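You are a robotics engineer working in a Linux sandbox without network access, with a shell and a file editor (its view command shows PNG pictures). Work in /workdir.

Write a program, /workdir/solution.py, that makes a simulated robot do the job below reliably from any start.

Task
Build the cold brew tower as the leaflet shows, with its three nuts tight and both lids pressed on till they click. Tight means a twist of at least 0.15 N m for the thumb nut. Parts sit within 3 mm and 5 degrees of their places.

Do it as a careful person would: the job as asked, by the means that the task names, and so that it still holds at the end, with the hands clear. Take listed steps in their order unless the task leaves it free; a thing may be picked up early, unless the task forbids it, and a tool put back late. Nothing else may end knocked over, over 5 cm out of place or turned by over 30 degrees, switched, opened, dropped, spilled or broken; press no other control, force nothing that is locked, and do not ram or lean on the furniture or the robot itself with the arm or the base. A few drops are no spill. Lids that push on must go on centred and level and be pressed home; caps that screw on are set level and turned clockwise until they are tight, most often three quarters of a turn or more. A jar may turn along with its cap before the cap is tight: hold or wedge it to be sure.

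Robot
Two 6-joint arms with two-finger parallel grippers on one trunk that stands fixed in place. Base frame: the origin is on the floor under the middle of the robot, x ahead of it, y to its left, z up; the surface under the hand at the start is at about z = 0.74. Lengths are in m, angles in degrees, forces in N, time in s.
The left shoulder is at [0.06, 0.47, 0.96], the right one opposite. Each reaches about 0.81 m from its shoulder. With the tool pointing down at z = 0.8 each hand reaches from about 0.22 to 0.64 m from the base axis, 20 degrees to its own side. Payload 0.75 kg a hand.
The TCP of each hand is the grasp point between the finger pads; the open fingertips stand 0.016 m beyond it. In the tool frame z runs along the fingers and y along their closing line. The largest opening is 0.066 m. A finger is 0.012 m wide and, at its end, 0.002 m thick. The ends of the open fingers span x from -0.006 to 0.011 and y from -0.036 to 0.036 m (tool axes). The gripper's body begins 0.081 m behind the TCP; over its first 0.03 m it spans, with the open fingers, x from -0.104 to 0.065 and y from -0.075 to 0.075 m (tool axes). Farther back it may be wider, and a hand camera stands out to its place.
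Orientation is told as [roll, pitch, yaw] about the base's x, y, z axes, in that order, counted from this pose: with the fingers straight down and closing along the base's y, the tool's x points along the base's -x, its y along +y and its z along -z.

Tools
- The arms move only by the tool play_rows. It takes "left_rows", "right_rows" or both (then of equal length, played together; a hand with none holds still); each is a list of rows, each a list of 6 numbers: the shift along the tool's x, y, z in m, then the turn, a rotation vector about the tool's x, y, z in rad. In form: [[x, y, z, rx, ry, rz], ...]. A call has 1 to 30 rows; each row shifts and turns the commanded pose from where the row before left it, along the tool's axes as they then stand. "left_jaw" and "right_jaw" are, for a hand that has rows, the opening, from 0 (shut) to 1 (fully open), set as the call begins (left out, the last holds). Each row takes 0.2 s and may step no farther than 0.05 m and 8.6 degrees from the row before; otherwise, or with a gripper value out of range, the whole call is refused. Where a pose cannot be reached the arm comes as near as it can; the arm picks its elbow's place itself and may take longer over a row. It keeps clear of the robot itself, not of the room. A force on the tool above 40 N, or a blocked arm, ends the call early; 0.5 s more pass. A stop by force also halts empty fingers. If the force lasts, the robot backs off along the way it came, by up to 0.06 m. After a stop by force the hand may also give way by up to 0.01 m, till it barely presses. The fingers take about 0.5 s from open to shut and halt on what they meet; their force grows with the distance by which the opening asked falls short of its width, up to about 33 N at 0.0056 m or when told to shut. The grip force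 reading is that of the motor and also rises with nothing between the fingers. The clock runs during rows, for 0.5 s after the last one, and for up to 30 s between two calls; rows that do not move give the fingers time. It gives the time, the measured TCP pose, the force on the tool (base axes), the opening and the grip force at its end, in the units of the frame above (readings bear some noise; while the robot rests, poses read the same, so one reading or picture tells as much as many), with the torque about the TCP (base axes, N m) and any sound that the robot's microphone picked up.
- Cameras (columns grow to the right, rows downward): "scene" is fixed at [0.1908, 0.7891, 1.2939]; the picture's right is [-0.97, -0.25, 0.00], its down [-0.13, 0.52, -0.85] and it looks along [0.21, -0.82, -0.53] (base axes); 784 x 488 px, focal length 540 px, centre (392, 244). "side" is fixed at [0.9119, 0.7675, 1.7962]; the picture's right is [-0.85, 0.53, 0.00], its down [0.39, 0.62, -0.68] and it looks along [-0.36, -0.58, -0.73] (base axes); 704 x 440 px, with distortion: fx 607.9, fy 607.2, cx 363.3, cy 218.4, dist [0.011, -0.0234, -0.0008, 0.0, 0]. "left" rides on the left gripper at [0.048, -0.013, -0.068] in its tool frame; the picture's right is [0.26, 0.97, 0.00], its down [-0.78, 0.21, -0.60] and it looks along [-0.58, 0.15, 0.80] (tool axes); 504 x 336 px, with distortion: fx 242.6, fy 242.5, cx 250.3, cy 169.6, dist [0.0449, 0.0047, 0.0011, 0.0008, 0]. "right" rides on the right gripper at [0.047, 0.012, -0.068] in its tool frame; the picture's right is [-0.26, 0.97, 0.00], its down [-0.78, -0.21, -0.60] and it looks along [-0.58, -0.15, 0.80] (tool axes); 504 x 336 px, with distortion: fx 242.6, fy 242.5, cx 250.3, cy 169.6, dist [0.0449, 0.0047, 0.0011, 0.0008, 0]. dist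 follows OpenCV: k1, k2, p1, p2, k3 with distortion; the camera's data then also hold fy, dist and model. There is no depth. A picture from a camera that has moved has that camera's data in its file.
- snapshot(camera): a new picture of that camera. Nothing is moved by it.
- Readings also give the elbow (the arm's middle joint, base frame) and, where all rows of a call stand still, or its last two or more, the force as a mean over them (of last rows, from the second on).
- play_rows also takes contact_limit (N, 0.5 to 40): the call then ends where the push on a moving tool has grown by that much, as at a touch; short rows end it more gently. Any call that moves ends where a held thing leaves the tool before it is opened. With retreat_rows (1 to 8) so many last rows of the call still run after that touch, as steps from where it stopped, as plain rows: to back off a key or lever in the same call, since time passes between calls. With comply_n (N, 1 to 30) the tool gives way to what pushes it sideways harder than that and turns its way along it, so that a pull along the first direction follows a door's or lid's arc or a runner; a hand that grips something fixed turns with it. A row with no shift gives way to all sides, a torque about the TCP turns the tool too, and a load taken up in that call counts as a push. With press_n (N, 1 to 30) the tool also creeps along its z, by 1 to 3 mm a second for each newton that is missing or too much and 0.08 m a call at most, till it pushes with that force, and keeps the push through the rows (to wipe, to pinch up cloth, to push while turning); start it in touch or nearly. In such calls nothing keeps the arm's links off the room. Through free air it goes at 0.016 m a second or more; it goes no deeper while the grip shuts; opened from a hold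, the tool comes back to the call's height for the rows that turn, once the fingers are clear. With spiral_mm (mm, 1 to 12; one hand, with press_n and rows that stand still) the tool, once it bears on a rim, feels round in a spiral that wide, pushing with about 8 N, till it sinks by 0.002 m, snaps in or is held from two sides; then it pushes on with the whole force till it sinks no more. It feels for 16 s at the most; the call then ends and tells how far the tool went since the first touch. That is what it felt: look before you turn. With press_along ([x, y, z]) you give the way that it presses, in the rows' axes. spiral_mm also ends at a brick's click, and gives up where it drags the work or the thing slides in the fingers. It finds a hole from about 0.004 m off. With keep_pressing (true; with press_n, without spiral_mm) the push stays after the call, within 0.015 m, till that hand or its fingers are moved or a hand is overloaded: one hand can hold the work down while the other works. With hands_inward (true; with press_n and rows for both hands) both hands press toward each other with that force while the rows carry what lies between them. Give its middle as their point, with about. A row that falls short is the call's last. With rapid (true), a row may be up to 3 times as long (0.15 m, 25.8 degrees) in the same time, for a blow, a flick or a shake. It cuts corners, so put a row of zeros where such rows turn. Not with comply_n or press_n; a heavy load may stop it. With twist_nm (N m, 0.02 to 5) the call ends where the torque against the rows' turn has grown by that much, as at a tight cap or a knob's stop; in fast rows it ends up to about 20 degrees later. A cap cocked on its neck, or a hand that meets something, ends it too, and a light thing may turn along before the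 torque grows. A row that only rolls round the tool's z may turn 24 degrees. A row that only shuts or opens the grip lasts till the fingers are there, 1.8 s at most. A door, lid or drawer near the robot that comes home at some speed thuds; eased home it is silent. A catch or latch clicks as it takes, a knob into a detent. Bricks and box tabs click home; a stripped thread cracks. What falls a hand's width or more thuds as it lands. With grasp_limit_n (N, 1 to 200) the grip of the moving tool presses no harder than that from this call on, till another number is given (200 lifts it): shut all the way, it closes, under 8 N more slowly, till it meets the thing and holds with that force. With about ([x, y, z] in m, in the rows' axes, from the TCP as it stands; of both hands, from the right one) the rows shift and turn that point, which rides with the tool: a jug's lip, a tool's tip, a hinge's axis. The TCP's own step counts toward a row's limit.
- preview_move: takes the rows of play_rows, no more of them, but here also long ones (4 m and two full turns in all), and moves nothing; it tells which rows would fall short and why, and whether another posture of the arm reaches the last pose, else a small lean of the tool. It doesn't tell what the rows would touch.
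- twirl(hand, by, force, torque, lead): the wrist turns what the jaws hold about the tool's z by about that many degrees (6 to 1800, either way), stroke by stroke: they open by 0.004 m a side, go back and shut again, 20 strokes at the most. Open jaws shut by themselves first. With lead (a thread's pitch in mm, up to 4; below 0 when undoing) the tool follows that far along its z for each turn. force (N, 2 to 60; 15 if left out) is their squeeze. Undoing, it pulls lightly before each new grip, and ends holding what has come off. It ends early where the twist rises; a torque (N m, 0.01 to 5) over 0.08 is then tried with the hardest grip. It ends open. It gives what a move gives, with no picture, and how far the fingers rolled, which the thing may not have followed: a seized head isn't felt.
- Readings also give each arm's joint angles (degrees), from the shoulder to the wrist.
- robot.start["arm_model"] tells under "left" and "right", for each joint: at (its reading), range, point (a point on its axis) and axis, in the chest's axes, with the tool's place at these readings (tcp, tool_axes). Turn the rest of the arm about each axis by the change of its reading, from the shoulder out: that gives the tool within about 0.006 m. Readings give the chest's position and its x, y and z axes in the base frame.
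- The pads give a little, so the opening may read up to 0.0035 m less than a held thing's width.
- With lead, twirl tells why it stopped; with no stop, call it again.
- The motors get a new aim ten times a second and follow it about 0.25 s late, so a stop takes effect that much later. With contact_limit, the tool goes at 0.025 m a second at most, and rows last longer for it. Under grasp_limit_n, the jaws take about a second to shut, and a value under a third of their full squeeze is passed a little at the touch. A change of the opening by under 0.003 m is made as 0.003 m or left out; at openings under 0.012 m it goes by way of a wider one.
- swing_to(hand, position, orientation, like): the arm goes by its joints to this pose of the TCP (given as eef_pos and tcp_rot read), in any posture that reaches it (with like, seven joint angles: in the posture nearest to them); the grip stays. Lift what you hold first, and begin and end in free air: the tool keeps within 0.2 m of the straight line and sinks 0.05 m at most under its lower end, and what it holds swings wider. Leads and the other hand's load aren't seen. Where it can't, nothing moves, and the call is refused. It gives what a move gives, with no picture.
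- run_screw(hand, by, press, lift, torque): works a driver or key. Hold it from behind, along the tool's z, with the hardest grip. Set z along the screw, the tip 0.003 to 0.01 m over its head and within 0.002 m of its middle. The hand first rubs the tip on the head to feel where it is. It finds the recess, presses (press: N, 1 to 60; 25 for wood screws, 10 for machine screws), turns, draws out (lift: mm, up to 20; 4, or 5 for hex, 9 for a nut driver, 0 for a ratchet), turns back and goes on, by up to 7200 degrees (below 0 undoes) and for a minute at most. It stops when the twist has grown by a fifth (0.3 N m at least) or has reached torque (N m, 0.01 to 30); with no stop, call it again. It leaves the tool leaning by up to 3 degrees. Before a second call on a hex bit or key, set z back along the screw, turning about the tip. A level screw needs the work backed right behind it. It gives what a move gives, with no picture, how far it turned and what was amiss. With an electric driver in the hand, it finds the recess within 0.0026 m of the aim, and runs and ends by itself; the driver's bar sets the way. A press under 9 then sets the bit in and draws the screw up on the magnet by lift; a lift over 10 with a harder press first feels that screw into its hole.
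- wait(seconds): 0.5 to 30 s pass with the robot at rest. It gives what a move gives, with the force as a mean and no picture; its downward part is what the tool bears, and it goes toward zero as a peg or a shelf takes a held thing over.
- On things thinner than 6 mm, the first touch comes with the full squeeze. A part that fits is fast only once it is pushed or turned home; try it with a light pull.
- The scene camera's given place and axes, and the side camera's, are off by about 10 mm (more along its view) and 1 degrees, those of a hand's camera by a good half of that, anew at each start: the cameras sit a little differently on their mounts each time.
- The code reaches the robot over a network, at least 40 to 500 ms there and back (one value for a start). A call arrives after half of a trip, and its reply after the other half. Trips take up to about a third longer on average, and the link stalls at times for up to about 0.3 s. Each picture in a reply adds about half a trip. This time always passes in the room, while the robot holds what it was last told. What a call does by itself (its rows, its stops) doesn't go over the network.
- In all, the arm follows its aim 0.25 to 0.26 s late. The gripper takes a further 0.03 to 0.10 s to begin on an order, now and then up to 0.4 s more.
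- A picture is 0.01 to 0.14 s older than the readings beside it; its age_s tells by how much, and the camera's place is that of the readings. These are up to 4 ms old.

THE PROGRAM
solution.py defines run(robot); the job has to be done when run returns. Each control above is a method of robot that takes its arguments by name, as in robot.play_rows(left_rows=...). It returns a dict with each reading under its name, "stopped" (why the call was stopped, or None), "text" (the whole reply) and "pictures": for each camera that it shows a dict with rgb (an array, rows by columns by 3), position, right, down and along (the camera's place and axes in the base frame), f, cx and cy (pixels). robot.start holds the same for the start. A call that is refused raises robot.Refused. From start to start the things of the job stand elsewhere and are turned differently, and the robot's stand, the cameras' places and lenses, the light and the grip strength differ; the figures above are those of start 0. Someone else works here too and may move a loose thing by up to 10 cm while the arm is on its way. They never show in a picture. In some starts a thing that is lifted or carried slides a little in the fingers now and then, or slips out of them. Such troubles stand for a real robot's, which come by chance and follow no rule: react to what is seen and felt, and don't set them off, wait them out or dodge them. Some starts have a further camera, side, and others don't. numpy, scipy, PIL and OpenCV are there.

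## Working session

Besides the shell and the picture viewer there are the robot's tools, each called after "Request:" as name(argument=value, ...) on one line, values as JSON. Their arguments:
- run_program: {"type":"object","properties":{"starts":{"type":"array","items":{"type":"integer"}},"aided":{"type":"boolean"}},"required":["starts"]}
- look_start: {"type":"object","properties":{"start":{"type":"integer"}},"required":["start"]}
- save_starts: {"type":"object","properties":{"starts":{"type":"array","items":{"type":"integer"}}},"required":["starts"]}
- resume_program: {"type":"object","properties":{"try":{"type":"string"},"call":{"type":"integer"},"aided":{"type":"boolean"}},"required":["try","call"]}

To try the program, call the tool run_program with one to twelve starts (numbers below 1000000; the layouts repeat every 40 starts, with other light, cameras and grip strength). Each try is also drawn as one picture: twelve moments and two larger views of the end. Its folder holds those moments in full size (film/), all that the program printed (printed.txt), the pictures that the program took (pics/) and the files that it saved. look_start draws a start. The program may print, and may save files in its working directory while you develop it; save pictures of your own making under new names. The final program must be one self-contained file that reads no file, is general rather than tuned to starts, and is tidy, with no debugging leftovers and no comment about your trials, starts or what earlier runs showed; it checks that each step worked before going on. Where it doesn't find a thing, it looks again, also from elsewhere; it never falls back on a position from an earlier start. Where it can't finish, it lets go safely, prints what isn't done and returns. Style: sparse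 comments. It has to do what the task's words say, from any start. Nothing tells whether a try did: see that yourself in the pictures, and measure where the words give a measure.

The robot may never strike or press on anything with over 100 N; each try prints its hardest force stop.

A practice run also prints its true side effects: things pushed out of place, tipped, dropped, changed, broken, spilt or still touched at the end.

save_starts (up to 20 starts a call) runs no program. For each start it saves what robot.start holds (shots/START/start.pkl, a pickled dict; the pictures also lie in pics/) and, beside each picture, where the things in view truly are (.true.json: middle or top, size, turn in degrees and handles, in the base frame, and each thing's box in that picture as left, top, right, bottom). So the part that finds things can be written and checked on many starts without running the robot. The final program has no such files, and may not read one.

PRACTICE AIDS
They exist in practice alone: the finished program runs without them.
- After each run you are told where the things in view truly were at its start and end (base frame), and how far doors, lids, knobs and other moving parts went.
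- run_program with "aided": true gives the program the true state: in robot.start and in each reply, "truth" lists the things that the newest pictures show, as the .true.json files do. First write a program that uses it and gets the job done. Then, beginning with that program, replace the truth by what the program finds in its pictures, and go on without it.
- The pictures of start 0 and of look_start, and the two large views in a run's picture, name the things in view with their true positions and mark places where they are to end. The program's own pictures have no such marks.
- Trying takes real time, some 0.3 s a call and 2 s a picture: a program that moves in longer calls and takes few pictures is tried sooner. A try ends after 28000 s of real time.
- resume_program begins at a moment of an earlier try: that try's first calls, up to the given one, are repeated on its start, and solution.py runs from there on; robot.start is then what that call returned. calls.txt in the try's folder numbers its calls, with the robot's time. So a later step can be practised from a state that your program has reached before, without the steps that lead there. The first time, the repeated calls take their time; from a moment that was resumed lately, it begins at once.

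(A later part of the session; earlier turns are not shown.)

```bash
cd /workdir; cat src/f_fit.py src/g_find.py
```

```text
# ---------------------------------------------------------------- fitting shapes to pictures

def behind_rings(eye, points, rings, slack):
    """Which points the rings, grown by slack, hide from an eye; all in the rings' frame."""
    ray = (points - eye)[:, None]
    start = eye[:2] - rings[:, :2]
    inner, outer, low, high = (rings[:, 2:] + np.array([-1, 1, -1, 1]) * slack).T
    rise = np.where(np.abs(ray[..., 2]) < 1e-9, 1e-9, ray[..., 2])
    first, last = np.clip(np.sort([(low - eye[2]) / rise, (high - eye[2]) / rise], 0), 0, 1)
    flat = ray[..., :2]
    nearest = np.clip(-(flat * start).sum(-1) / ((flat * flat).sum(-1) + 1e-12), first, last)
    at_first, at_last, at_nearest = (norm(start + t[..., None] * flat) for t in (first, last, nearest))
    return ((last > first) & (at_nearest < outer) & ((np.maximum(at_first, at_last) > inner) | (rings[:, 2] == 0))).any(1)


def behind_hands(view, points):
    hidden = np.zeros(len(points), bool)
    for arm in (view.arm, view.arm.partner):
        back = inverse(view.tools[arm.hand] @ frame(None, arm.fingers))
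        eye, ends = carry(back, view.eye), carry(back, points)
        for planes in hand_planes(arm.hand, round(view.widths[arm.hand] / MM))[:2 if arm is view.arm else None]:
            outside = planes[:, :3] @ eye + planes[:, 3] - 0.7 * MM
            closing = (ends - eye) @ planes[:, :3].T
            t = -outside / np.where(np.abs(closing) < 1e-12, 1e-12, closing)
            hidden |= np.where(closing < 0, t, 0).max(1) < np.minimum(np.where(closing >= 0, t, 1).min(1), 1)
    return hidden


def in_sight(view, points, things, own=None):
    pixels = view.project(points)
    seen = ((pixels > 4) & (pixels < np.array(view.rgb.shape[1::-1]) - 5)).all(1) & ~behind_hands(view, points)
    for thing in things:
        if not thing.shape.glass and seen.any():
            back = inverse(thing.seen_in(view))
            seen[seen] = ~behind_rings(carry(back, view.eye), carry(back, points[seen]), thing.shape.opaque,
                                       -0.25 * MM if thing is own else 0.3 * MM)
    return seen


def outline(thing, view, things):
    """Points of a thing's edges that a view shows, and the edges' directions, in the thing's frame."""
    pose, points, along = thing.seen_in(view), [np.zeros((0, 3))], [np.zeros((0, 3))]
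    eye = carry(inverse(pose), view.eye)
    for x, y, radius, z in thing.shape.rims:
        step = 4 * norm(eye - [x, y, z]) / view.focal[0]
        angles = np.linspace(0, 2 * np.pi, int(np.clip(2 * np.pi * radius / step, 12, 120)), endpoint=False)
        out = np.column_stack([np.cos(angles), np.sin(angles), 0 * angles])
        points.append([x, y, z] + radius * out)
        along.append(np.cross(UP, out))
    for x, y, radius, low, high in thing.shape.walls:
        away = eye[:2] - [x, y]
        if norm(away) > 1.2 * radius:
            step = 4 * norm(eye - [x, y, (low + high) / 2]) ** 2 / norm(away) / view.focal[0]
            levels = spaced(low + MM, high - MM, min(step, max((high - low) / 8, MM)))[:, None] * UP
            for side in (-1, 1):
                points.append([x, y, 0] + radius * heading(bearing(away) + side * np.arccos(radius / norm(away))) + levels)
                along.append(0 * levels + UP)
    points, along = np.vstack(points), np.vstack(along)
    seen = in_sight(view, carry(pose, points), {thing, *things} - thing.covers, thing)
    return points[seen], along[seen]


def edge_points(thing, view, things):
    """For each edge point: its pixel, the edge's direction, a step across it, and the steps per twist of the thing."""
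    points, along = outline(thing, view, things)
    pose = thing.seen_in(view)
    nudges = [along] + [0 * points + axis for axis in np.eye(3)]
    pixels = view.project(carry(pose, points))
    tangent, *shifts = (view.project(carry(pose, points + 1e-5 * nudge)) - pixels for nudge in nudges)
    tangent = unit(tangent)
    normal = tangent[:, ::-1] * [1, -1]
    grain = np.maximum(0.14 / norm(carry(pose, points) - view.eye), 1)[:, None]
    slope = np.column_stack([(shift * normal).sum(1) for shift in shifts]) / 1e-5 / grain
    return pixels, tangent, grain * normal, np.hstack([slope, np.cross(points, slope)])


def edge_profiles(thing, view, things, reach):
    """For each edge point: the contrast across the edge, every half step, and the steps per twist of the thing."""
    pixels, tangent, across, slopes = edge_points(thing, view, things)
    if not len(pixels):
        return np.zeros((0, 4 * reach + 1)), slopes
    line = pixels[:, None] + across[:, None] * np.arange(-reach - 6, reach + 6.1, 0.5)[:, None]
    colours = sum(view.sample(view.tones, line + k * tangent[:, None], cv2.INTER_CUBIC) for k in (-1.3, 0, 1.3)) / 3
    change = (ndimage.gaussian_filter1d(colours, 1.1, axis=1, order=1) ** 2).sum(2)
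    contrast = 2 * np.sqrt(ndimage.gaussian_filter1d(change, 2.2 if thing.shape.glass else 0.6, axis=1))
    contrast = contrast / (contrast + 12)
    contrast = contrast - 0.7 * ndimage.gaussian_filter1d(contrast, 7, axis=1)
    if thing.name in YELLOW:
        logs = np.log(np.maximum(colours, 0) + 5) / GAMMA - np.log(view.arm.white)
        yellow = ndimage.maximum_filter1d(ndimage.gaussian_filter1d(logs[..., 1] - logs[..., 2], 1.1, axis=1), 11, axis=1)
        contrast = contrast * np.clip((yellow / YELLOW[thing.name] - 0.35) / 0.3, 0.1, 1)
    return contrast[:, 12:-12], slopes


def read_off(profiles, shifts):
    index = np.clip(np.rint(2 * shifts).astype(int) + profiles.shape[1] // 2, 0, profiles.shape[1] - 1)
    return profiles[np.arange(len(profiles)), index]


def best_step(profiles, slopes, used):
    """Searches steps of about unit size, ever more narrowly, for the one that puts most edges on contrast."""
    rng, size = np.random.default_rng(0), len(used)
    guesses = np.vstack([np.zeros(size), rng.normal(size=(1500, size))])
    stride = np.linalg.cholesky(np.linalg.inv(slopes.T @ slopes / len(slopes) + np.eye(size)))
    for blur in (1.6, 1.0, 0.6, 0.4):
        soft = ndimage.gaussian_filter1d(profiles, 2 * blur, axis=1)
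        soft[:, [0, -1]] = soft.mean()
        scores = read_off(soft, guesses @ slopes.T).mean(1) - 0.0015 * norm(guesses + used) ** 2
        best = guesses[np.argsort(-scores)[:30]]
        guesses = np.vstack([best, (best + rng.normal(size=(25, 30, size)) @ stride.T * blur * 0.6).reshape(-1, size)])
    return best[0]


def nearest_peaks(profiles):
    """Offset in pixels and height of the contrast's peak that best explains each edge point."""
    offsets = (np.arange(profiles.shape[1]) - profiles.shape[1] // 2) / 2
    before, here, after = profiles[:, :-2], profiles[:, 1:-1], profiles[:, 2:]
    heights = np.where((here > before) & (here >= after), np.maximum(here, 0), 0)
    pick = np.arange(len(here)), (heights * np.exp(-0.5 * (offsets[1:-1] / 1.3) ** 2)).argmax(1)
    bend = np.minimum(before[pick] + after[pick] - 2 * here[pick], -1e-6)
    return offsets[1:-1][pick[1]] + np.clip((before[pick] - after[pick]) / (4 * bend), -0.3, 0.3), heights[pick]


def remember(members):
    """A function that brings things and views back to where they are now."""
    states = [(member, dict(vars(member))) for member in members]
    return lambda: [vars(member).update(state) for member, state in states]


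class Play:
    """How far things or views may be off together: twists in the axes of an anchor.

    spread holds their standard deviations, or is a matrix whose columns are such twists."""

    def __init__(self, anchor, spread, members=None):
        self.anchor, self.members = anchor, [anchor] if members is None else members
        self.spread, self.used = np.diag(spread) if np.ndim(spread) == 1 else spread, np.zeros(6)

    def effect(self, part, view):
        """The twist of a part, as a view has it, for each unit of a step."""
        t = inverse(part.seen_in(view)) @ self.anchor.seen_in(view)
        sign = (part in self.members) - (view in self.members and part.holder is not view.arm)
        return sign * np.block([[t[:3, :3], skew(t[:3, 3]) @ t[:3, :3]], [np.zeros((3, 3)), t[:3, :3]]]) @ self.spread

    def move(self, step):
        seat, twist, self.used = self.anchor.seat, self.spread @ step, self.used + step
        for member in self.members:
            if isinstance(member, View):
                member.move(twisted(self.anchor.seen_in(member), twist) @ inverse(self.anchor.seen_in(member)))
            else:
                member.seat = twisted(seat, twist) @ inverse(seat) @ member.seat


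def edges(plays, parts, views, things, reach):
    """Profiles of the parts' edge points, their slopes for the plays' steps, and the part and view of each."""
    profiles, slopes, owners = [], [], []
    for (i, part), (k, view) in itertools.product(enumerate(parts), enumerate(views)):
        profile, slope = edge_profiles(part, view, things, reach)
        profiles.append(profile)
        slopes.append(np.hstack([slope @ play.effect(part, view) for play in plays]))
        owners.append(np.tile([i, k], (len(slope), 1)))
    return np.vstack(profiles), np.vstack(slopes), tuple(np.vstack(owners).T)


def advance(plays, step):
    for play, own in zip(plays, step.reshape(-1, 6)):
        play.move(own)


def seek(plays, parts, views, things, scales=(1.0, 0.35)):
    """Uses the plays to bring the parts' edges roughly onto the pictures' contrasts."""
    for scale in scales if views else ():
        slopes = edges(plays, parts, views, things, 1)[1]
        if len(slopes) >= 10:
            reach = int(np.clip(3 * scale * np.percentile(norm(slopes), 90), 3, 45))
            profiles, slopes, _ = edges(plays, parts, views, things, reach)
            advance(plays, scale * best_step(profiles, scale * slopes, scale * np.concatenate([play.used for play in plays])))


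def refine(plays, parts, views, things, worth=1.0):
    """Brings edges onto the contrasts next to them; gives, by part and view, how many were found and how many sought."""
    found, sought = np.zeros((2, len(parts), len(views)))
    for slack in (0.9, 0.6, 0.5):
        profiles, slopes, owners = edges(plays, parts, views, things, 3) if views else ([], [], [])
        if len(slopes) < 10:
            return found, sought
        offsets, heights = nearest_peaks(profiles)
        trust = np.broadcast_to(worth, len(parts))[owners[0]] * np.minimum(heights / 0.2, 1) ** 2
        used, step = np.concatenate([play.used for play in plays]), np.zeros(6 * len(plays))
        for _ in range(5):
            weights = trust / (1 + ((offsets - slopes @ step) / slack) ** 2) ** 2
            step = np.linalg.solve(slopes.T * weights @ slopes + np.eye(len(step)), slopes.T @ (weights * offsets) - used)
        advance(plays, step)
    np.add.at(found, owners, (heights > 0.09) & (np.abs(offsets - slopes @ step) < 0.9))
    np.add.at(sought, owners, 1)
    return found, sought


def fit(thing, views, things, spread):
    """Moves a thing, about as far as spread allows, onto its edges; gives the share of them found, and how many."""
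    plays = [Play(thing, spread)]
    seek(plays, [thing], views, things)
    found, sought = refine(plays, [thing], views, things)
    return found.sum() / max(sought.sum(), 1), found.sum()


# ---------------------------------------------------------------- finding parts

# Rims to look for, as radius and height above the table; a painted circle on the part; and its hue. Lengths in mm.
MARKS = {"base": ([(75, 20)], (42, 20), (0.14, -0.48)),
         "shelf": ([(67.9, 23), (16.9, 23)], (35, 8), (0.14, -0.48)),
         "sleeve": ([(8.8, 100), (4.7, 100)], (7, 95), (0.24, -0.36)),
         "nut": ([(12.3, 17), (10.3, 20)], (7, 17.1), (0.22, -0.82)),
         "coaster": ([(29.2, 17), (26.4, 17)], (15, 10), (0.23, -0.3)),
         "brown lid": ([(25.8, 20), (7.8, 20)], (17, 16), (0.35, -0.4)),
         "pale lid": ([(29.8, 20), (3.2, 20)], (17, 16), (0.07, -0.33)),
         "needle": ([(8, 92), (11, 29)], (4, 89), (0.78, 0)),
         "filter": ([(18.5, 7), (6.3, 63)], (12, 4), (-0.03, 0.05)),
         "beaker": ([(24.2, 63), (25.1, 43), (25.1, 33), (25.1, 23)], (25, 30), (-0.1, -0.04)),
         "cup": ([(22.4, 67), (22.9, 57), (22.5, 23)], (23, 53), (0.13, -0.2)),
         "tank": ([(28, 76), (29, 57), (29, 52), (28, 20)], (29, 56), (-0.22, 0.12))}
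ON_TABLE = np.array([3 * MM, 3 * MM, 2.5 * MM, 0, 0, 0])
ASKEW = np.array([MM, MM, 3 * MM, 5 * DEG, 5 * DEG, 0])
CELL = 1.5 * MM


def circle(radius, count):
    return np.array([radius * heading(k * 2 * np.pi / count) for k in range(count)])


def white_of(views):
    pixels = np.vstack([view.rgb[::4, ::4].reshape(-1, 3) for view in views]).astype(float)
    return np.median(pixels[pixels.sum(1) >= np.percentile(pixels.sum(1), 88)], 0)


def colours_at(points, views, things, own=None):
    """Per view and point: brightness and hue (red and blue against green), all as logarithms; nan where hidden."""
    logs = np.array([np.log((view.sample(view.rgb, view.project(points)) + 1.0) / view.arm.white) for view in views])
    logs[~np.array([in_sight(view, points, things, own) for view in views])] = np.nan
    return np.dstack([logs[..., 1], logs[..., ::2] - logs[..., 1:2]])


def unexplained(view, things):
    """The part of a picture that shows neither a hand nor a known thing."""
    pixels = np.dstack(np.meshgrid(*(np.arange(2, size, 4) for size in view.rgb.shape[1::-1])))
    rays = np.pad(view.straightened(pixels), ((0, 0), (0, 1)), constant_values=1)
    mask = np.uint8(~behind_hands(view, carry(view.pose, 0.3 * rays))).reshape(pixels.shape[:2])
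    for thing in things:
        for x, y, _, radius, low, high in thing.shape.rings:
            corners = view.project(carry(thing.seen_in(view), np.vstack([circle(radius, 12) + [x, y, z] for z in (low, high)])))
            if np.ptp(corners, axis=0).max() < 400:
                cv2.fillConvexPoly(mask, cv2.convexHull(np.int32(corners / 4)), 0)
    return cv2.resize(cv2.erode(mask, np.ones((3, 3)), borderValue=0), view.rgb.shape[1::-1]).astype(np.float32)


def level_edges(masks, grid):
    """The edges that the views agree on in a level plane, as complex numbers with twice their direction."""
    total, weights = 0, 3
    for view, mask in masks.items():
        pixels, rays = view.project(grid), view.eye - grid
        weight = view.sample(mask, pixels) * (np.maximum(rays[..., 2], 0) / norm(rays) ** 2) ** 2
        image = view.sample(view.tones, pixels)
        edge = ((cv2.Sobel(image, -1, 1, 0, scale=1 / 8) + 1j * cv2.Sobel(image, -1, 0, 1, scale=1 / 8)) ** 2).sum(2)
        contrast = np.sqrt(np.abs(edge)) + 1e-6
        total, weights = total + weight * edge / (contrast * (contrast + 8)), weights + weight
    return total / weights


def roundness(edges, radius, width):
    steps = np.arange(-int(radius / CELL) - 4, int(radius / CELL) + 5)
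    offset = np.add.outer(1j * steps, steps) * CELL
    weight = np.exp(-0.5 * ((np.abs(offset) - radius) / width) ** 2)
    kernel = weight * np.exp(2j * np.angle(offset)) / weight.sum()
    return cv2.filter2D(edges.real, -1, kernel.real) + cv2.filter2D(edges.imag, -1, kernel.imag)


def nearest_views(thing, views, count=6):
    outside = carry(thing.pose, thing.shape.skin[::3])
    worth = [in_sight(view, outside, []).mean() / norm(view.eye - thing.place) for view in views]
    return [views[i] for i in np.argsort(worth)[::-1][:count] if worth[i] > 0]


def turn_onto_posts(thing, views):
    """Turns the base or a shelf so that its rods or small holes lie where its face is most unlike itself."""
    face = (thing.shape.rings[thing.shape.rings[:, 3] > 0.05, 5].max() + 0.3 * MM) * UP
    colours = colours_at(carry(thing.seat, circle(0.055, 180) + face), views, [])
    unlike = np.minimum(norm(colours - np.nanmedian(colours.reshape(-1, 3), 0)), 0.6).reshape(-1, 60)
    profile = ndimage.gaussian_filter1d(np.nansum(unlike, 0) / (np.isfinite(unlike).sum(0) + 1), 1, mode="wrap")
    thing.seat = thing.seat @ frame(turn(2, 2 * DEG * profile.argmax()))


def likeness(thing, views, things, spread=ON_TABLE):
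    """Fits a thing to the views; tells how well its edges and hue agree with them: about 1 if they do."""
    views = nearest_views(thing, views)
    if not views:
        return 0.0
    share, count = fit(thing, views, things, spread)
    _, (radius, z), hue = MARKS[thing.name]
    colours = colours_at(carry(thing.pose, circle(radius * MM, 16) + z * MM * UP), views, [thing, *things], thing)
    if np.isnan(colours).all() or count < 25:
        return 0.0
    seen = np.nanmedian(colours.reshape(-1, 3), 0)[1:]
    hue = np.multiply(hue, np.clip(seen @ hue / np.dot(hue, hue), 1, 4 if thing.name in ("cup", "tank") else 1))
    off = norm(seen - hue) / (0.15 + 0.2 * norm(hue))
    return share / (0.42 if thing.shape.glass else 0.72) / (1 + off**2 / 2)


def overlap(one, two):
    """The share of the least distance between two standing parts by which these are nearer."""
    return 1 - norm(one.place[:2] - two.place[:2]) / (one.shape.radius + two.shape.radius - 6 * MM)


def find(names, views, known, low, high, level=TABLE + 3 * MM, askew=False):
    """Those of the named parts that the views show between two corners at a level, besides the known ones."""
    grid = np.dstack(np.meshgrid(*(np.arange(a, b, CELL) for a, b in zip(low, high)), [level - 3 * MM]))
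    found = []
    for glass in (False, True):
        wanted = [name for name in names if SHAPES[name].glass == glass]
        masks = {view: unexplained(view, known + found) for view in views if wanted}
        edges_at = functools.cache(lambda z: level_edges(masks, grid + z * MM * UP))
        guesses = []
        for name in dict.fromkeys(wanted):
            score = sum(roundness(edges_at(z), radius * MM, (1.6 if glass else 1.05) * MM) for radius, z in MARKS[name][0])
            peaks = np.argwhere(score == ndimage.maximum_filter(score, 15))
            for row, column in peaks[np.argsort(-score[tuple(peaks.T)])][:wanted.count(name) + (6 if glass else 4)]:
                thing = Thing(name, frame(None, grid[row, column] + {"base": 0, "shelf": 15}.get(name, 3) * MM * UP))
                if name in ("base", "shelf") and nearest_views(thing, views):
                    turn_onto_posts(thing, nearest_views(thing, views))
                spread = ON_TABLE + [0, 0, 0, 0, 0, 3 * DEG * (name in ("base", "shelf"))]
                if askew:
                    likeness(thing, views, known + found, spread + ASKEW)
                guesses.append((likeness(thing, views, known + found, spread + askew * ASKEW / 3) - 0.15 * askew, thing))
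        for score, thing in sorted(guesses, key=lambda guess: -guess[0]):
            if score > 0.55 and thing.name in wanted and all(overlap(thing, other) < 0.8 * askew for other in known + found):
                wanted.remove(thing.name)
                found.append(thing)
    return found
```

```bash
cd /workdir; cat src/h_bench.py src/i_grips.py
```

```text
# ---------------------------------------------------------------- the bench

LEAFLET_AHEAD = np.array([0.79, -0.08, 0.87]), unit(np.array([0.87, 0, -0.5]))
KIT = collections.Counter(list(SHAPES) + 5 * ["sleeve"] + ["shelf", "nut", "nut"])
FLOORS = {"base": 0.02, "shelf": 0.008}
UNSEEN = [(0.48, -0.02, 0, 0.27, 0, 0.985), (0.7, 0, 0, 0.75, 0, 0.85)]


class Bench:
    """The arms, what is known of the things before them, and ways of looking."""

    def __init__(self, robot):
        self.arms = self.left, self.right = [Arm(robot, hand) for hand in SHOULDER]
        self.left.partner, self.right.partner = self.right, self.left
        self.leaflet, self.unseen = LEAFLET_AHEAD, UNSEEN
        self.things, self.built = [], []
        self.rng = np.random.default_rng(0)

    def space(self, arm, without=(), **options):
        rings = [ring for thing in self.things if not thing.holder and thing not in without for ring in thing.rings()]
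        return Space(arm, self.unseen + rings, self.leaflet, **options)

    def known(self):
        return [thing for thing in self.things if not thing.astray]

    def travel(self, arm, q, speed=0.18):
        if q is None:
            raise Trouble(f"out of the {arm.hand} arm's reach")
        for corner in self.space(arm).route(arm.q, q)[1:]:
            arm.go(corner, speed)

    def park(self, arm):
        if np.abs(arm.q - PARKED[arm.hand]).max() > 3 * DEG:
            self.travel(arm, PARKED[arm.hand])

    def wake(self):
        for arm in self.arms:
            arm.swing(arm.q - [0, max(0.02, (1.06 - arm.pose[2, 3]) / 0.45), 0, 0, 0, 0])
        for arm in self.arms:
            self.park(arm)

    def calibrate(self):
        views = []
        for attempt in range(3):
            for arm in self.arms:
                for q in telling_poses(arm, self.space(arm), self.leaflet[0], 7 if attempt else 12, self.rng):
                    self.travel(arm, q)
                    views.append(arm.look())
                self.park(arm)
            try:
                self.leaflet = calibrate(self.arms, views, self.leaflet)
                break
            except Trouble:
                if attempt == 2:
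                    raise
        for arm in self.arms:
            own = [view for view in views if view.arm is arm]
            arm.white, arm.fingers = white_of(own), finger_offset(own)

    def survey(self, spots, count, earlier=()):
        """Pictures, from as many sides as may be, of places on the table."""
        known = [thing for thing in self.known() if thing.shape.height > 0.08]

        def gain(view):
            rays = view.eye - spots
            return np.minimum(in_sight(view, spots, known) * np.maximum(rays[:, 2], 0) ** 0.5 / norm(rays) ** 2.5 / 12, 1)

        pool = []
        for arm in self.arms:
            space = self.space(arm, other=False)
            for spot, (swing, slant, distance) in zip(self.rng.choice(spots, 30 * count), self.rng.uniform(
                    [-45, 5, 0.2], [45, 55, 0.45], (30 * count, 3))):
                azimuth = bearing(spot - SHOULDER[arm.hand]) + swing * DEG
                q = joints(arm.hand, sighting(arm, spot, azimuth, slant * DEG, distance, low=5 * DEG))
                if q is not None and leeway(q) > 4 * DEG and q[4] > 12 * DEG and space.clearance(q, False) > 0.03:
                    pool.append((arm, q, gain(arm.glimpse(q))))
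        covered, chosen, views = sum(map(gain, earlier), np.zeros(len(spots))), [], list(earlier)
        while pool and len(chosen) < count:
            arm, q, more = pool.pop(int(np.argmin([np.exp(-covered - more).sum() for _, _, more in pool])))
            covered += more
            chosen.append((arm, q))
            pool = [entry for entry in pool if entry[0] is not arm or np.abs(entry[1] - q).max() > 12 * DEG]
        for arm in self.arms:
            tour = [q for owner, q in chosen if owner is arm]
            if tour:
                self.park(arm.partner)
            while tour:
                self.travel(arm, tour.pop(int(np.argmin([np.abs(q - arm.q).max() for q in tour]))))
                views.append(arm.look())
        return views

    def take_stock(self, centre, reach, count, earlier=()):
        """Looks over the table round a point, for parts that have left their places and for those that are missing."""
        spots = np.array(list(itertools.product(np.arange(0.25, 0.8, 0.04), np.arange(-0.74, 0.66, 0.04), (0.76, 0.82))))
        beside = np.abs(spots[:, 1] - self.leaflet[0][1]) > 0.2
        spots = spots[(((spots - self.leaflet[0]) @ self.leaflet[1] < 0) | beside) & (norm(spots[:, :2] - centre[:2]) < reach)]
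        views = self.survey(spots, count, earlier)
        doubtful = [thing for thing in self.things if thing.astray]
        sure = self.known()
        doubtful += [thing for thing in sure if thing not in self.built and norm(thing.place[:2] - centre[:2]) < reach
                     and likeness(Thing(thing.name, thing.seat), views, set(sure) - {thing}) < 0.5]
        sure = [thing for thing in sure if thing not in doubtful]
        found, table = [], (spots.min(0)[:2] - 0.04, spots.max(0)[:2] + 0.04)

        def wanted():
            return list((KIT - collections.Counter(thing.name for thing in sure + found)).elements())

        found += find(wanted(), views, sure, *table)
        for board in self.built if doubtful else ():
            if board.name in FLOORS:
                level = board.place[2] + FLOORS[board.name]
                found += find(wanted(), views, [thing for thing in sure if abs(thing.place[2] - level) < 0.006],
                              board.place[:2] - 0.08, board.place[:2] + 0.08, level)
        for level in (TRAY, TRAY - 0.01, TRAY + 0.01) if doubtful else ():
            found += find([name for name in wanted() if not SHAPES[name].glass], views, sure + found, *table, level, True)
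        say('stock', reach, 'doubt', [t.name for t in doubtful], 'wanted', wanted() if sure else '', 'found', [(t.name, (t.place * 1000).round().tolist()) for t in found] if sure else len(found))  #D
        keep('stock', views[len(earlier):], found or self.things[:1], self); dump_stock(self, views, spots)  #D
        for new in found:
            old = min((thing for thing in doubtful if thing.name == new.name),
                      key=lambda thing: norm(thing.place - new.place), default=None)
            if old:
                doubtful.remove(old)
                old.seat, old.astray = new.seat, False
            else:
                self.things.append(new)
        return views

    def search(self, thing):
        """Finds a part that isn't where it was: first near that place, then all over the table."""
        thing.astray, views = True, []
        for reach, count in ((0.16, 7), (0.25, 8), (2.0, 16)):
            views = self.take_stock(thing.place, reach, count, views)
            if not thing.astray:
                return
        raise Trouble(f"the {thing.name} is nowhere to be seen")

    def missing(self):
        return KIT - collections.Counter(thing.name for thing in self.things)

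    def prepare(self):
        """Finds the arms' errors, the parts and the bare mat."""
        views = []
        for count in (18, 10, 10, 10):
            if self.missing():
                views = self.take_stock(self.leaflet[0], 2.0, count, views)
                self.built = [thing for thing in self.things if thing.name == "base"]
                self.unseen = UNSEEN[len(self.built):]
        if not self.built:
            raise Trouble("the base is nowhere to be seen")
        self.unseen = []
        self.map_mat(views)

    def map_mat(self, views):
        """For points on the table: how far the bare mat reaches round them."""
        base = self.built[0]
        grid = np.dstack(np.meshgrid(np.arange(0.18, 0.7, 0.005), np.arange(-0.4, 0.35, 0.005), [base.place[2]]))
        points = grid.reshape(-1, 3)
        colours = np.ma.median(np.ma.masked_invalid(colours_at(points, views, self.things)), 0)
        distance = norm(points - base.place)
        mat = np.ma.median(colours[(distance > 0.08) & (distance < 0.1)], 0)
        unlike = (norm(np.ma.filled((colours - mat) * [0.25, 1, 1], 0)) > 0.15) & (distance > 0.08)
        unlike = ndimage.binary_opening(unlike.reshape(grid.shape[:2]), np.ones((3, 3)))
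        self.mat = points, ndimage.distance_transform_edt(np.pad(~unlike, 1))[1:-1, 1:-1].ravel() * 0.005

    def room_at(self, points, without):
        """How far points on the table are from all that stands about."""
        rings = [ring for thing in self.things if thing not in without and not thing.holder for ring in thing.rings()]
        return gap_to_rings(points, np.array(rings) * [1, 1, 0, 1, 0, 1] - [0, 0, 1, 0, 0, 0])

    def free_spots(self, radius, without):
        points, bare = self.mat
        points = points[bare > radius]
        return points[self.room_at(points, without) > radius]


# ---------------------------------------------------------------- choosing grips

PAD = np.array([2.5, 0, 10]) * MM
Grip = collections.namedtuple("Grip", "aside height width opening force tilts worth", defaults=[0] * 7)
Way = collections.namedtuple("Way", "mark tool path")


def grips(aside, height, width, opening, force, tilts, worth=1.0):
    """Ways to hold a part: where the pads' middle lies from its axis and above its foot, and the jaws' widths, in mm."""
    return [Grip(side * MM, height * MM, width * MM, opening * MM, force, np.radians(tilts), worth) for side in {aside, -aside}]


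GRIPS = {"coaster": grips(0, 12, 58.4, 66, 12, range(30, 56, 5)),
         "beaker": (grips(0, 52, 50.5, 64, 12, range(70, 81, 5)) + grips(23.5, 58.5, 4, 16, 15, (40, 45, 50), 0.55)
                    + grips(23.5, 60.5, 4, 16, 15, (55, 60), 0.45)),
         "brown lid": grips(15.5, 18, 21, 29, 20, range(9, 14)) + grips(0, 15, 51.8, 66, 15, (20, 35, 50)),
         "cup": (grips(0, 57, 46, 60, 12, range(60, 81, 5)) + grips(21.5, 62.5, 4, 16, 15, (40, 45, 50), 0.55)
                 + grips(21.5, 64.5, 4, 16, 15, (55, 60), 0.45)),
         "filter": grips(0, 57, 12.6, 30, 15, range(20, 71, 10)),
         "sleeve": grips(0, 74, 18, 36, 20, range(35, 76, 10)) + grips(0, 84, 18, 36, 20, range(35, 76, 10), 0.8),
         "shelf": (grips(42, 1.5, 52, 66, 200, (5, 15, 22, 28)) + grips(42, 4, 52, 66, 200, (3, 35), 0.75)
                   + grips(42, 8.5, 52, 66, 200, (5, 20, 35), 0.4)),
         "nut": grips(0, 10.2, 25, 42, 15, range(0, 51, 10)),
         "tank": grips(0, 60, 58, 66, 12, range(20, 66, 10)),
         "pale lid": grips(0, 15, 59.8, 66, 20, range(15, 56, 10)),
         "needle": grips(0, 86, 16, 34, 15, range(20, 71, 10))}


def seat_in(arm, grip, tilt, pad=PAD):
    """The pose in the tool of a part that is held upright."""
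    axes = aim(0.0, tilt)
    return inverse(frame(axes, [0, grip.aside, grip.height] - axes @ (pad + arm.fingers)))


def lowest(arm, tool, opening):
    return carry(tool, arm.body(True, opening, False)[-1])[:, 2].min()


def comfort(path):
    """About 1 for a path that stays well off the joints' ends, the stretched elbow and the straight wrist."""
    bent = np.abs(path[:, 4]).min() * (np.ptp(np.sign(path[:, 4])) == 0)
    return min(((path - LOWEST) / [10, 10, 18, 10, 10, 10]).min(), ((HIGHEST - path) / [10, 7, 10, 10, 10, 10]).min(),
               (bent - 8 * DEG) / 12) / DEG


def way_down(space, tool, rise):
    """The tool's way straight down to a pose; its mark is above 0 where it will do and about 1 where it is good."""
    path = trace(space.hand, shifted(tool, spaced(rise, 0, 0.06)[:, None] * UP))
    if path is None or comfort(path) < 0:
        return Way(-9.0, tool, None)
    ease = min(comfort(path), 1.5)
    room = min(space.clearance(q) for q in path[::-1][:3]) / (9 * MM)
    mark = min(ease, room, 1) * (1 + 0.1 * (ease + min(room, 2) - np.abs(path[:, 3]).max() / 2))
    snagged = any(np.less(apart(tool, snag), [0.03, 35 * DEG]).all() for snag in space.snags)
    return Way(mark * (0.6 if snagged else 1), tool, path)


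def best_way(space, pose, seat, rise, threefold=False):
    """The best way down to a part that is to sit so in the tool, over the turns that leave the part the same."""
    def best(turns):
        ways = [way_down(space, tool, rise) for tool in pose @ frame(turn(2, np.radians(turns))) @ inverse(seat)]
        return max(zip(ways, turns), key=lambda pair: pair[0].mark)

    way, angle = best(range(0, 360, 120 if threefold else 6))
    return way if threefold or not -0.3 < way.mark < 1 else best(range(angle - 4, angle + 5))[0]


def aligned(tool, load, target):
    """The pose near the tool's in which it holds its load at the target."""
    spin = bearing((inverse(target) @ tool @ load.seat)[:, 0])
    return target @ frame(turn(2, spin - wrap(spin, 120 * DEG) * (load.name == "shelf"))) @ inverse(load.seat)


def in_hand(thing):
    """The twists by which a held thing may differ from what is known."""
    back = inverse(thing.seat)
    shifts, turns = back[:3, :3] * [1.5 * MM, MM, 1.5 * MM], back[:3, :3] * [1.2 * DEG, 3 * DEG, 1.2 * DEG]
    return np.block([[shifts, np.cross(carry(back, PAD), turns.T).T], [np.zeros((3, 3)), turns]])
```

```bash
cd /workdir; cat src/j_hands.py
```

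```text
# ---------------------------------------------------------------- handling parts

STANDING = np.array([2.5 * MM, 2.5 * MM, 1.5 * MM, 0, 0, 3 * DEG])
LEANING = np.array([0, 0, 0, 2 * DEG, 2 * DEG, 0])
BETWEEN_ARMS = np.repeat([2.5 * MM, 0.35 * DEG], 3)
PER_VIEW = np.repeat([1.2 * MM, 0.2 * DEG], 3)
SLIDES = [(0, 1), (0, 2.5), (12 * DEG, 1.5), (-12 * DEG, 1.5), (26 * DEG, 1.5), (-26 * DEG, 1.5), (0, 5)]


def surface(thing):
    return thing.outside[::1 + len(thing.shape.skin) // 30]


def lean(pose):
    return np.arccos(np.clip(pose[2, 2], -1, 1))


def share_of(found, sought):
    return found.sum() / max(sought.sum(), 1)


def at_rest(thing):
    return STANDING + LEANING * (thing.name == "needle" or lean(thing.pose) > DEG)


class Hands(Bench):
    """Looking closely, taking parts up and setting them down."""

    def viewpoints(self, arm, centre, count, slants, distances, gain, shun=()):
        """One or two postures whose views together leave least doubt; gain gives a view's information matrix."""
        space, pool = self.space(arm), []
        for azimuth, slant, distance in itertools.product(range(0, 360, 15), slants, distances):
            q = joints(arm.hand, sighting(arm, centre, azimuth * DEG, slant * DEG, distance, low=self.rng.uniform(12, 21) * DEG))
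            fresh = q is not None and all(np.abs(q - other).max() > 14 * DEG for other in shun)
            if fresh and comfort(q[None]) > 0.3 and space.clearance(q, False) > 0.022:
                pool.append((q, gain(arm.glimpse(q))))
        if not pool:
            return []
        postures, gains = map(np.array, zip(*pool))
        picks = np.array(list(itertools.combinations(range(len(pool)), min(count, len(pool)))))
        doubt = np.trace(np.linalg.inv(gains[picks].sum(1) + np.eye(gains.shape[1])), axis1=1, axis2=2) + 0.03
        effort = np.abs(postures[picks] - arm.q).max(2).mean(1) + np.ptp(postures[picks], axis=1).max(1)

        @functools.cache
        def reachable(index):
            try:
                return bool(space.route(postures[index], PARKED[arm.hand], False))
            except NoWay:
                return False

        order = np.argsort(doubt * (1 + 0.1 * effort) * self.rng.uniform(1, 1.1, len(picks)))
        say('viewpoints', len(pool), 'doubt', round(doubt[order[0]], 3), 'best', round(doubt.min(), 3)) if gains.shape[1] > 3 else 0  #D
        return next((list(postures[pick]) for pick in picks[order] if all(map(reachable, pick))), [])

    def views_from(self, arm, postures):
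        views = []
        for q in sorted(postures, key=lambda q: np.abs(q - arm.q).max()):
            with contextlib.suppress(NoWay):
                if np.abs(q - arm.q).max() > 1.5 * DEG:
                    self.travel(arm, q)
                else:
                    arm.wait(0.8)
                views.append(arm.look())
        return views

    def watch(self, arm, thing, count, slants):
        """Views that tell where a thing is."""
        probes, others = surface(thing), set(self.known()) - {thing}

        def gain(view):
            ray = probes.mean(0) - view.eye
            return in_sight(view, probes, others).mean() ** 2 * (np.eye(3) - np.outer(unit(ray), unit(ray))) / (ray @ ray)

        arm.open_wide()
        distances = 0.11 + thing.shape.height / 2 + thing.shape.radius + np.array([0.02, 0.06, 0.12, 0.2])
        return self.views_from(arm, self.viewpoints(arm, probes.mean(0), count, slants, distances, gain))

    def nearest_arm(self, place):
        return min(self.arms, key=lambda arm: norm(place - SHOULDER[arm.hand]))

    def in_tower(self, place):
        return norm(place[:2] - self.built[0].place[:2]) < 0.09

    def inspect(self, thing):
        """Close views of a loose part, which is searched for if it has moved."""
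        for enough in (0.7, 0.62, 0.55):
            if thing.astray:
                self.search(thing)
            arm = self.nearest_arm(thing.place)
            self.park(arm.partner)
            steep = not (thing.shape.glass or self.in_tower(thing.place))
            if not self.in_tower(thing.place):
                self.unseen = [(*thing.place[:2], 0, 0.1, 0, thing.top - 0.015)]
            views = self.watch(arm, thing, 2, (25, 40, 55) if steep else (45, 60, 70))
            self.unseen, was = [], thing.seat
            score = likeness(thing, views, self.things, at_rest(thing))
            say('inspect', thing.name, round(score, 2), (thing.place - was[:3, 3]) * 1000, thing.place * 1000); keep('inspect', views, [thing], self)  #D
            if score > enough:
                return views
            thing.seat, thing.astray = was, True
        raise Trouble(f"the {thing.name} can't be made out")

    def rise_over(self, place):
        """How far a part has to be lifted from a place to be clear of what is round it."""
        if not self.in_tower(place):
            return 0.07
        return max(part.top for part in self.built) + 0.014 - place[2]

    def plan(self, arm, thing, target):
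        """The grip with which an arm best takes a part and brings it to a target: mark, grip and way down to the part."""
        best, shelf = (0.0, None, None), thing.name == "shelf"
        bottom = thing.outside[:, 2].min()
        floor = bottom - 0.01 * (bottom > self.built[0].place[2] + 0.011)
        for grip in GRIPS[thing.name]:
            here = self.space(arm, [thing], width=self.opening(thing, grip), other=False)
            there = self.space(arm, [thing], width=min(grip.opening, grip.width + 7 * MM), other=False)
            for tilt, spin in itertools.product(grip.tilts, range(0, 120, 5 if shelf else 120)):
                seat = seat_in(arm, grip, tilt) @ frame(turn(2, spin * DEG))
                put = best_way(there, target, seat, self.rise_over(target[:3, 3]), shelf)
                worth = put.mark * grip.worth
                if worth > best[0]:
                    take = best_way(here, thing.pose, seat, self.rise_over(thing.place), shelf)
                    mark = min(worth, 0.8 * take.mark + 0.2 * worth, 1.25 * take.mark)
                    if mark > best[0] and lowest(arm, take.tool, grip.opening) > floor:
                        best = mark, grip, take
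        return best

    def opening(self, thing, grip):
        return min(grip.opening, grip.width + 9 * MM) if self.in_tower(thing.place) else grip.opening

    def reach_for(self, arm, thing, seat, views):
        """Puts the open fingers round a part, after a last look from just above it; tells whether they got down."""
        rise = thing.top - carry(thing.pose @ inverse(seat), PAD)[2] + 0.02
        arm.line(shifted(thing.pose @ inverse(seat), rise * UP))
        view, was = arm.look(), thing.seat
        share, count = fit(thing, [view], self.things, at_rest(thing))
        score = likeness(thing, [view, *views], self.things, 0.5 * at_rest(thing))
        say('last look', round(share, 2), count, round(score, 2), (thing.place - was[:3, 3]) * 1000); keep('last', [view], [thing], self)  #D
        if share < (0.2 if thing.shape.glass else 0.35) or score < 0.5:
            thing.seat = was
            raise Trouble(f"the {thing.name} has moved")
        goal = thing.pose @ inverse(seat)
        arm.settle(shifted(goal, (rise - 0.009) * UP), 0.7 * MM, 4, PAD)
        arm.line(goal, 0.04)
        for _ in range(3):
            miss = carry(arm.pose, PAD) - carry(goal, PAD)
            say('reach', miss * 1000, arm.force)  #D
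            blocked = miss[2] > 1.8 * MM and arm.force[2] > 7
            if blocked or norm(miss * [1, 1, 0.7]) < 1.2 * MM:
                break
            arm.settle(goal, 0.0, 1)
        return not blocked

    def take(self, arm, thing, grip, way, views):
        """Grips a part and lifts it."""
        seat, opening, lift = inverse(way.tool) @ thing.pose, self.opening(thing, grip), self.rise_over(thing.place)
        self.park(arm.partner)
        arm.jaws(opening)
        self.travel(arm, way.path[0])
        caught = self.reach_for(arm, thing, seat, views) or self.reach_for(arm, thing, seat, [])
        if caught:
            arm.jaws(0, grip.force)
            say('grip', round(arm.width * 1000, 1), (carry(arm.pose, PAD) - carry(thing.pose @ inverse(seat), PAD)) * 1000)  #D
            caught = max(grip.width - 4.5 * MM, 0.7 * MM) < arm.width < grip.width + 2.5 * MM
        if not caught:
            arm.snags.append(arm.pose)
            arm.jaws(opening)
            raise Trouble(f"the {thing.name} wasn't caught")
        if thing.name == "shelf" and thing.home is None:
            thing.home = thing.place
        thing.seat = inverse(arm.pose) @ thing.pose
        thing.seat[1, 3] = (thing.seat[1, 3] + seat[1, 3]) / 2
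        thing.holder, arm.load, arm.grip = arm, thing, grip
        arm.line(shifted(arm.pose, lift * UP), 0.06)
        self.regard(arm, arm.look())

    def regard(self, arm, own, others=()):
        """Measures how a part sits in the hand and moves the other arm's views onto it; gives the plays used, if it succeeds."""
        load, views, fits = arm.load, [own, *others], []
        undo, usual = remember([load, *others]), 0.5 if load.shape.glass else 0.85
        pitch_shows = bool(others) or load.shape.radius > 0.01
        was = load.seat  #D
        for pitch, scale in (slide for slide in SLIDES if pitch_shows or not slide[0]):
            load.seat = frame(turn(1, pitch), PAD) @ shifted(load.seat, -PAD)
            plays = [Play(load, scale * in_hand(load) * [1, 1, 1, 1, pitch_shows, 1]), Play(load, BETWEEN_ARMS, others)]
            seek(plays[:1], [load], [own], self.things)
            if others:
                seek([Play(load, in_hand(load) * [0, 0, 0, 0.7, 1.6, 0.7]), plays[1]], [load], others, self.things)
                seek(plays[:1], [load], [own], self.things, [0.3 / scale])
            for view in others:
                plays.append(Play(load, PER_VIEW, [view]))
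                seek(plays[-1:], [load], [view], self.things, [0.8])
            found, sought = refine(plays, [load], views, self.things)
            marks = (found[0] / usual + 5) / (sought[0] + 5)
            cost = 0.004 * sum(norm(play.used) ** 2 for play in plays) + 0.02 * scale + 0.15 * abs(pitch)
            fits.append((marks.mean() - cost, marks.min(), plays, remember([load, *others])))
            undo()
            if marks.min() > 0.85:
                break
        _, worst, plays, redo = max(fits, key=lambda entry: entry[0])
        if worst > 0.55:
            redo()
        d = inverse(was) @ load.seat; say('in hand', len(fits), np.array([f[0] for f in fits]), round(worst, 2), sought[0], 'pad', (carry(inverse(d), carry(inverse(was), PAD)) - carry(inverse(was), PAD)) * -1000, 'foot', d[:3, 3] * 1000, np.degrees(to_rotvec(load.seat[:3, :3] @ was[:3, :3].T)), round(arm.width * 1000, 1), 'arms', plays[1].used[:3] * 2.5); others or keep('hand', views, [load], self)  #D
        return plays if worst > 0.55 else []

    def way_in(self, arm, target, tool=None):
        """The way down that brings the load to a target: the best one, or the one near a pose of the tool."""
        load, rise = arm.load, self.rise_over(target[:3, 3])
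        space = self.space(arm, width=min(arm.grip.opening, arm.width + 7 * MM), load=False, other=False)
        if tool is None:
            return best_way(space, target, load.seat, rise, load.name == "shelf")
        return way_down(space, aligned(tool, load, target), rise)

    def let_go(self, arm, back=()):
        """Opens the fingers a little and draws them straight up and off the part."""
        load, pose = arm.load, arm.load.pose
        arm.unload(pose)
        arm.jaws(min(arm.grip.opening, arm.width + 9 * MM))
        if len(back):
            arm.follow(back)
        arm.line(shifted(arm.pose, 0.012 * UP), 0.04)
        clear = max(load.top, load.place[2] + self.rise_over(load.place) - 0.014) + 0.028
        arm.line(shifted(arm.pose, max(clear - arm.pose[2, 3], 0.01) * UP))
        arm.ahead = []

    def places_for(self, thing):
        """Free places where a part may be set down, some way apart, the nearest first."""
        spots, places = self.free_spots(thing.shape.radius + 0.02, [thing]), []
        if thing.home is not None and self.room_at(thing.home[None], [thing])[0] > thing.shape.radius:
            places.append(thing.home)
        for spot in spots[np.argsort(norm(spots - thing.place))]:
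            if all(norm(spot - place) > 0.03 for place in places):
                places.append(spot)
        return places[:16]

    def set_down(self, arm, places):
        load = arm.load
        turns = range(0, 120, 10 if load.name == "shelf" else 120)
        for least, place in itertools.product((0.6, 0.2), places):
            way = max((self.way_in(arm, frame(turn(2, angle * DEG), place)) for angle in turns), key=lambda way: way.mark)
            if way.mark > least:
                target = way.tool @ load.seat
                self.travel(arm, way.path[0])
                arm.ahead = way.path
                others = self.watch(arm.partner, load, 1, (60, 75))
                self.regard(arm, arm.look(), others)
                arm.line(shifted(aligned(way.tool, load, target), 0.008 * UP))
                arm.line(shifted(aligned(way.tool, load, target), -1.5 * MM * UP), 0.025)
                self.let_go(arm)
                load.seat = frame(target[:3, :3], [*load.place[:2], place[2]])
                say('set down', load.name, load.place * 1000)  #D
                return
        raise Trouble(f"no place to set the {load.name} down")

    def best_plan(self, thing, target):
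        return max(((*self.plan(arm, thing, target), arm) for arm in self.arms), key=lambda plan: plan[0])

    def relay(self, thing, target, views):
        """Moves a part to a place from where it can be brought to its target."""
        was, options = thing.seat, []
        for place in self.places_for(thing):
            thing.seat = frame(turn(2, bearing(was[:, 0])), place)
            onward, middle, thing.seat = self.best_plan(thing, target)[0], thing.seat, was
            if onward > 0.25:
                mark, *plan = self.best_plan(thing, middle)
                options.append((min(mark, onward), place, plan))
                if sum(option[0] > 0.4 for option in options) > 1:
                    break
        mark, place, plan = max(options, key=lambda option: option[0], default=(0, None, None))
        say('relay', thing.name, mark, place)  #D
        if mark < 0.25:
            raise Trouble(f"no grip for the {thing.name}")
        grip, way, arm = plan
        self.take(arm, thing, grip, way, views)
        self.set_down(arm, [place, *self.places_for(thing)])

    def loose(self, name):
        return [thing for thing in self.things if thing.name == name and thing not in self.built]

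    def fetch(self, name, target):
        """Takes a loose part up so that it can be brought to a target; gives the arm that holds it."""
        for thing in self.loose(name):
            if thing.holder:
                return thing.holder
        for _ in range(3):
            if not self.loose(name):
                self.take_stock(target[:3, 3], 2.0, 18)
            loose = self.loose(name)
            for thing in sorted(loose, key=lambda thing: norm(thing.place - target[:3, 3]) - thing.astray):
                views = self.inspect(thing)
                mark, grip, way, arm = self.best_plan(thing, target)
                say('plan', name, arm.hand, round(mark, 2), grip and (round(grip.aside, 4), round(np.degrees(lean(way.tool @ frame(DOWN)))), round(grip.height, 4), np.degrees(way.path[-1]).round()))  #D
                if mark > 0.25:
                    self.take(arm, thing, grip, way, views)
                    return arm
            if loose:
                self.relay(thing, target, views)
        raise Trouble(f"no {name} can be had")

    def back_out(self, arm):
        """Leaves a place that was entered from the side."""
        if arm.way_out is not None:
            goal, arm.way_out = arm.pose @ frame(None, arm.way_out), None
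            arm.line(goal, 0.05)

    def get_clear(self, arm):
        """Draws an arm up out of a tight place, as far as it must or can."""
        pose, path, space = arm.pose, [arm.q], Space(arm, [], self.leaflet)
        low, room = arm.load.place if arm.load else pose[:3, 3] - 0.016 * UP, min(space.clearance(arm.q), 0.012)
        for height in np.arange(0.005, self.rise_over(low) if self.in_tower(low) else 0.86 - pose[2, 3], 0.005):
            q = joints(arm.hand, shifted(pose, height * UP), path[-1])
            if q is None or leeway(q) < min(leeway(path[0]), 0) - DEG or space.clearance(q) < room - 2 * MM:
                break
            path.append(q)
        if len(path) > 1:
            arm.follow(path[1:], 0.05)
```

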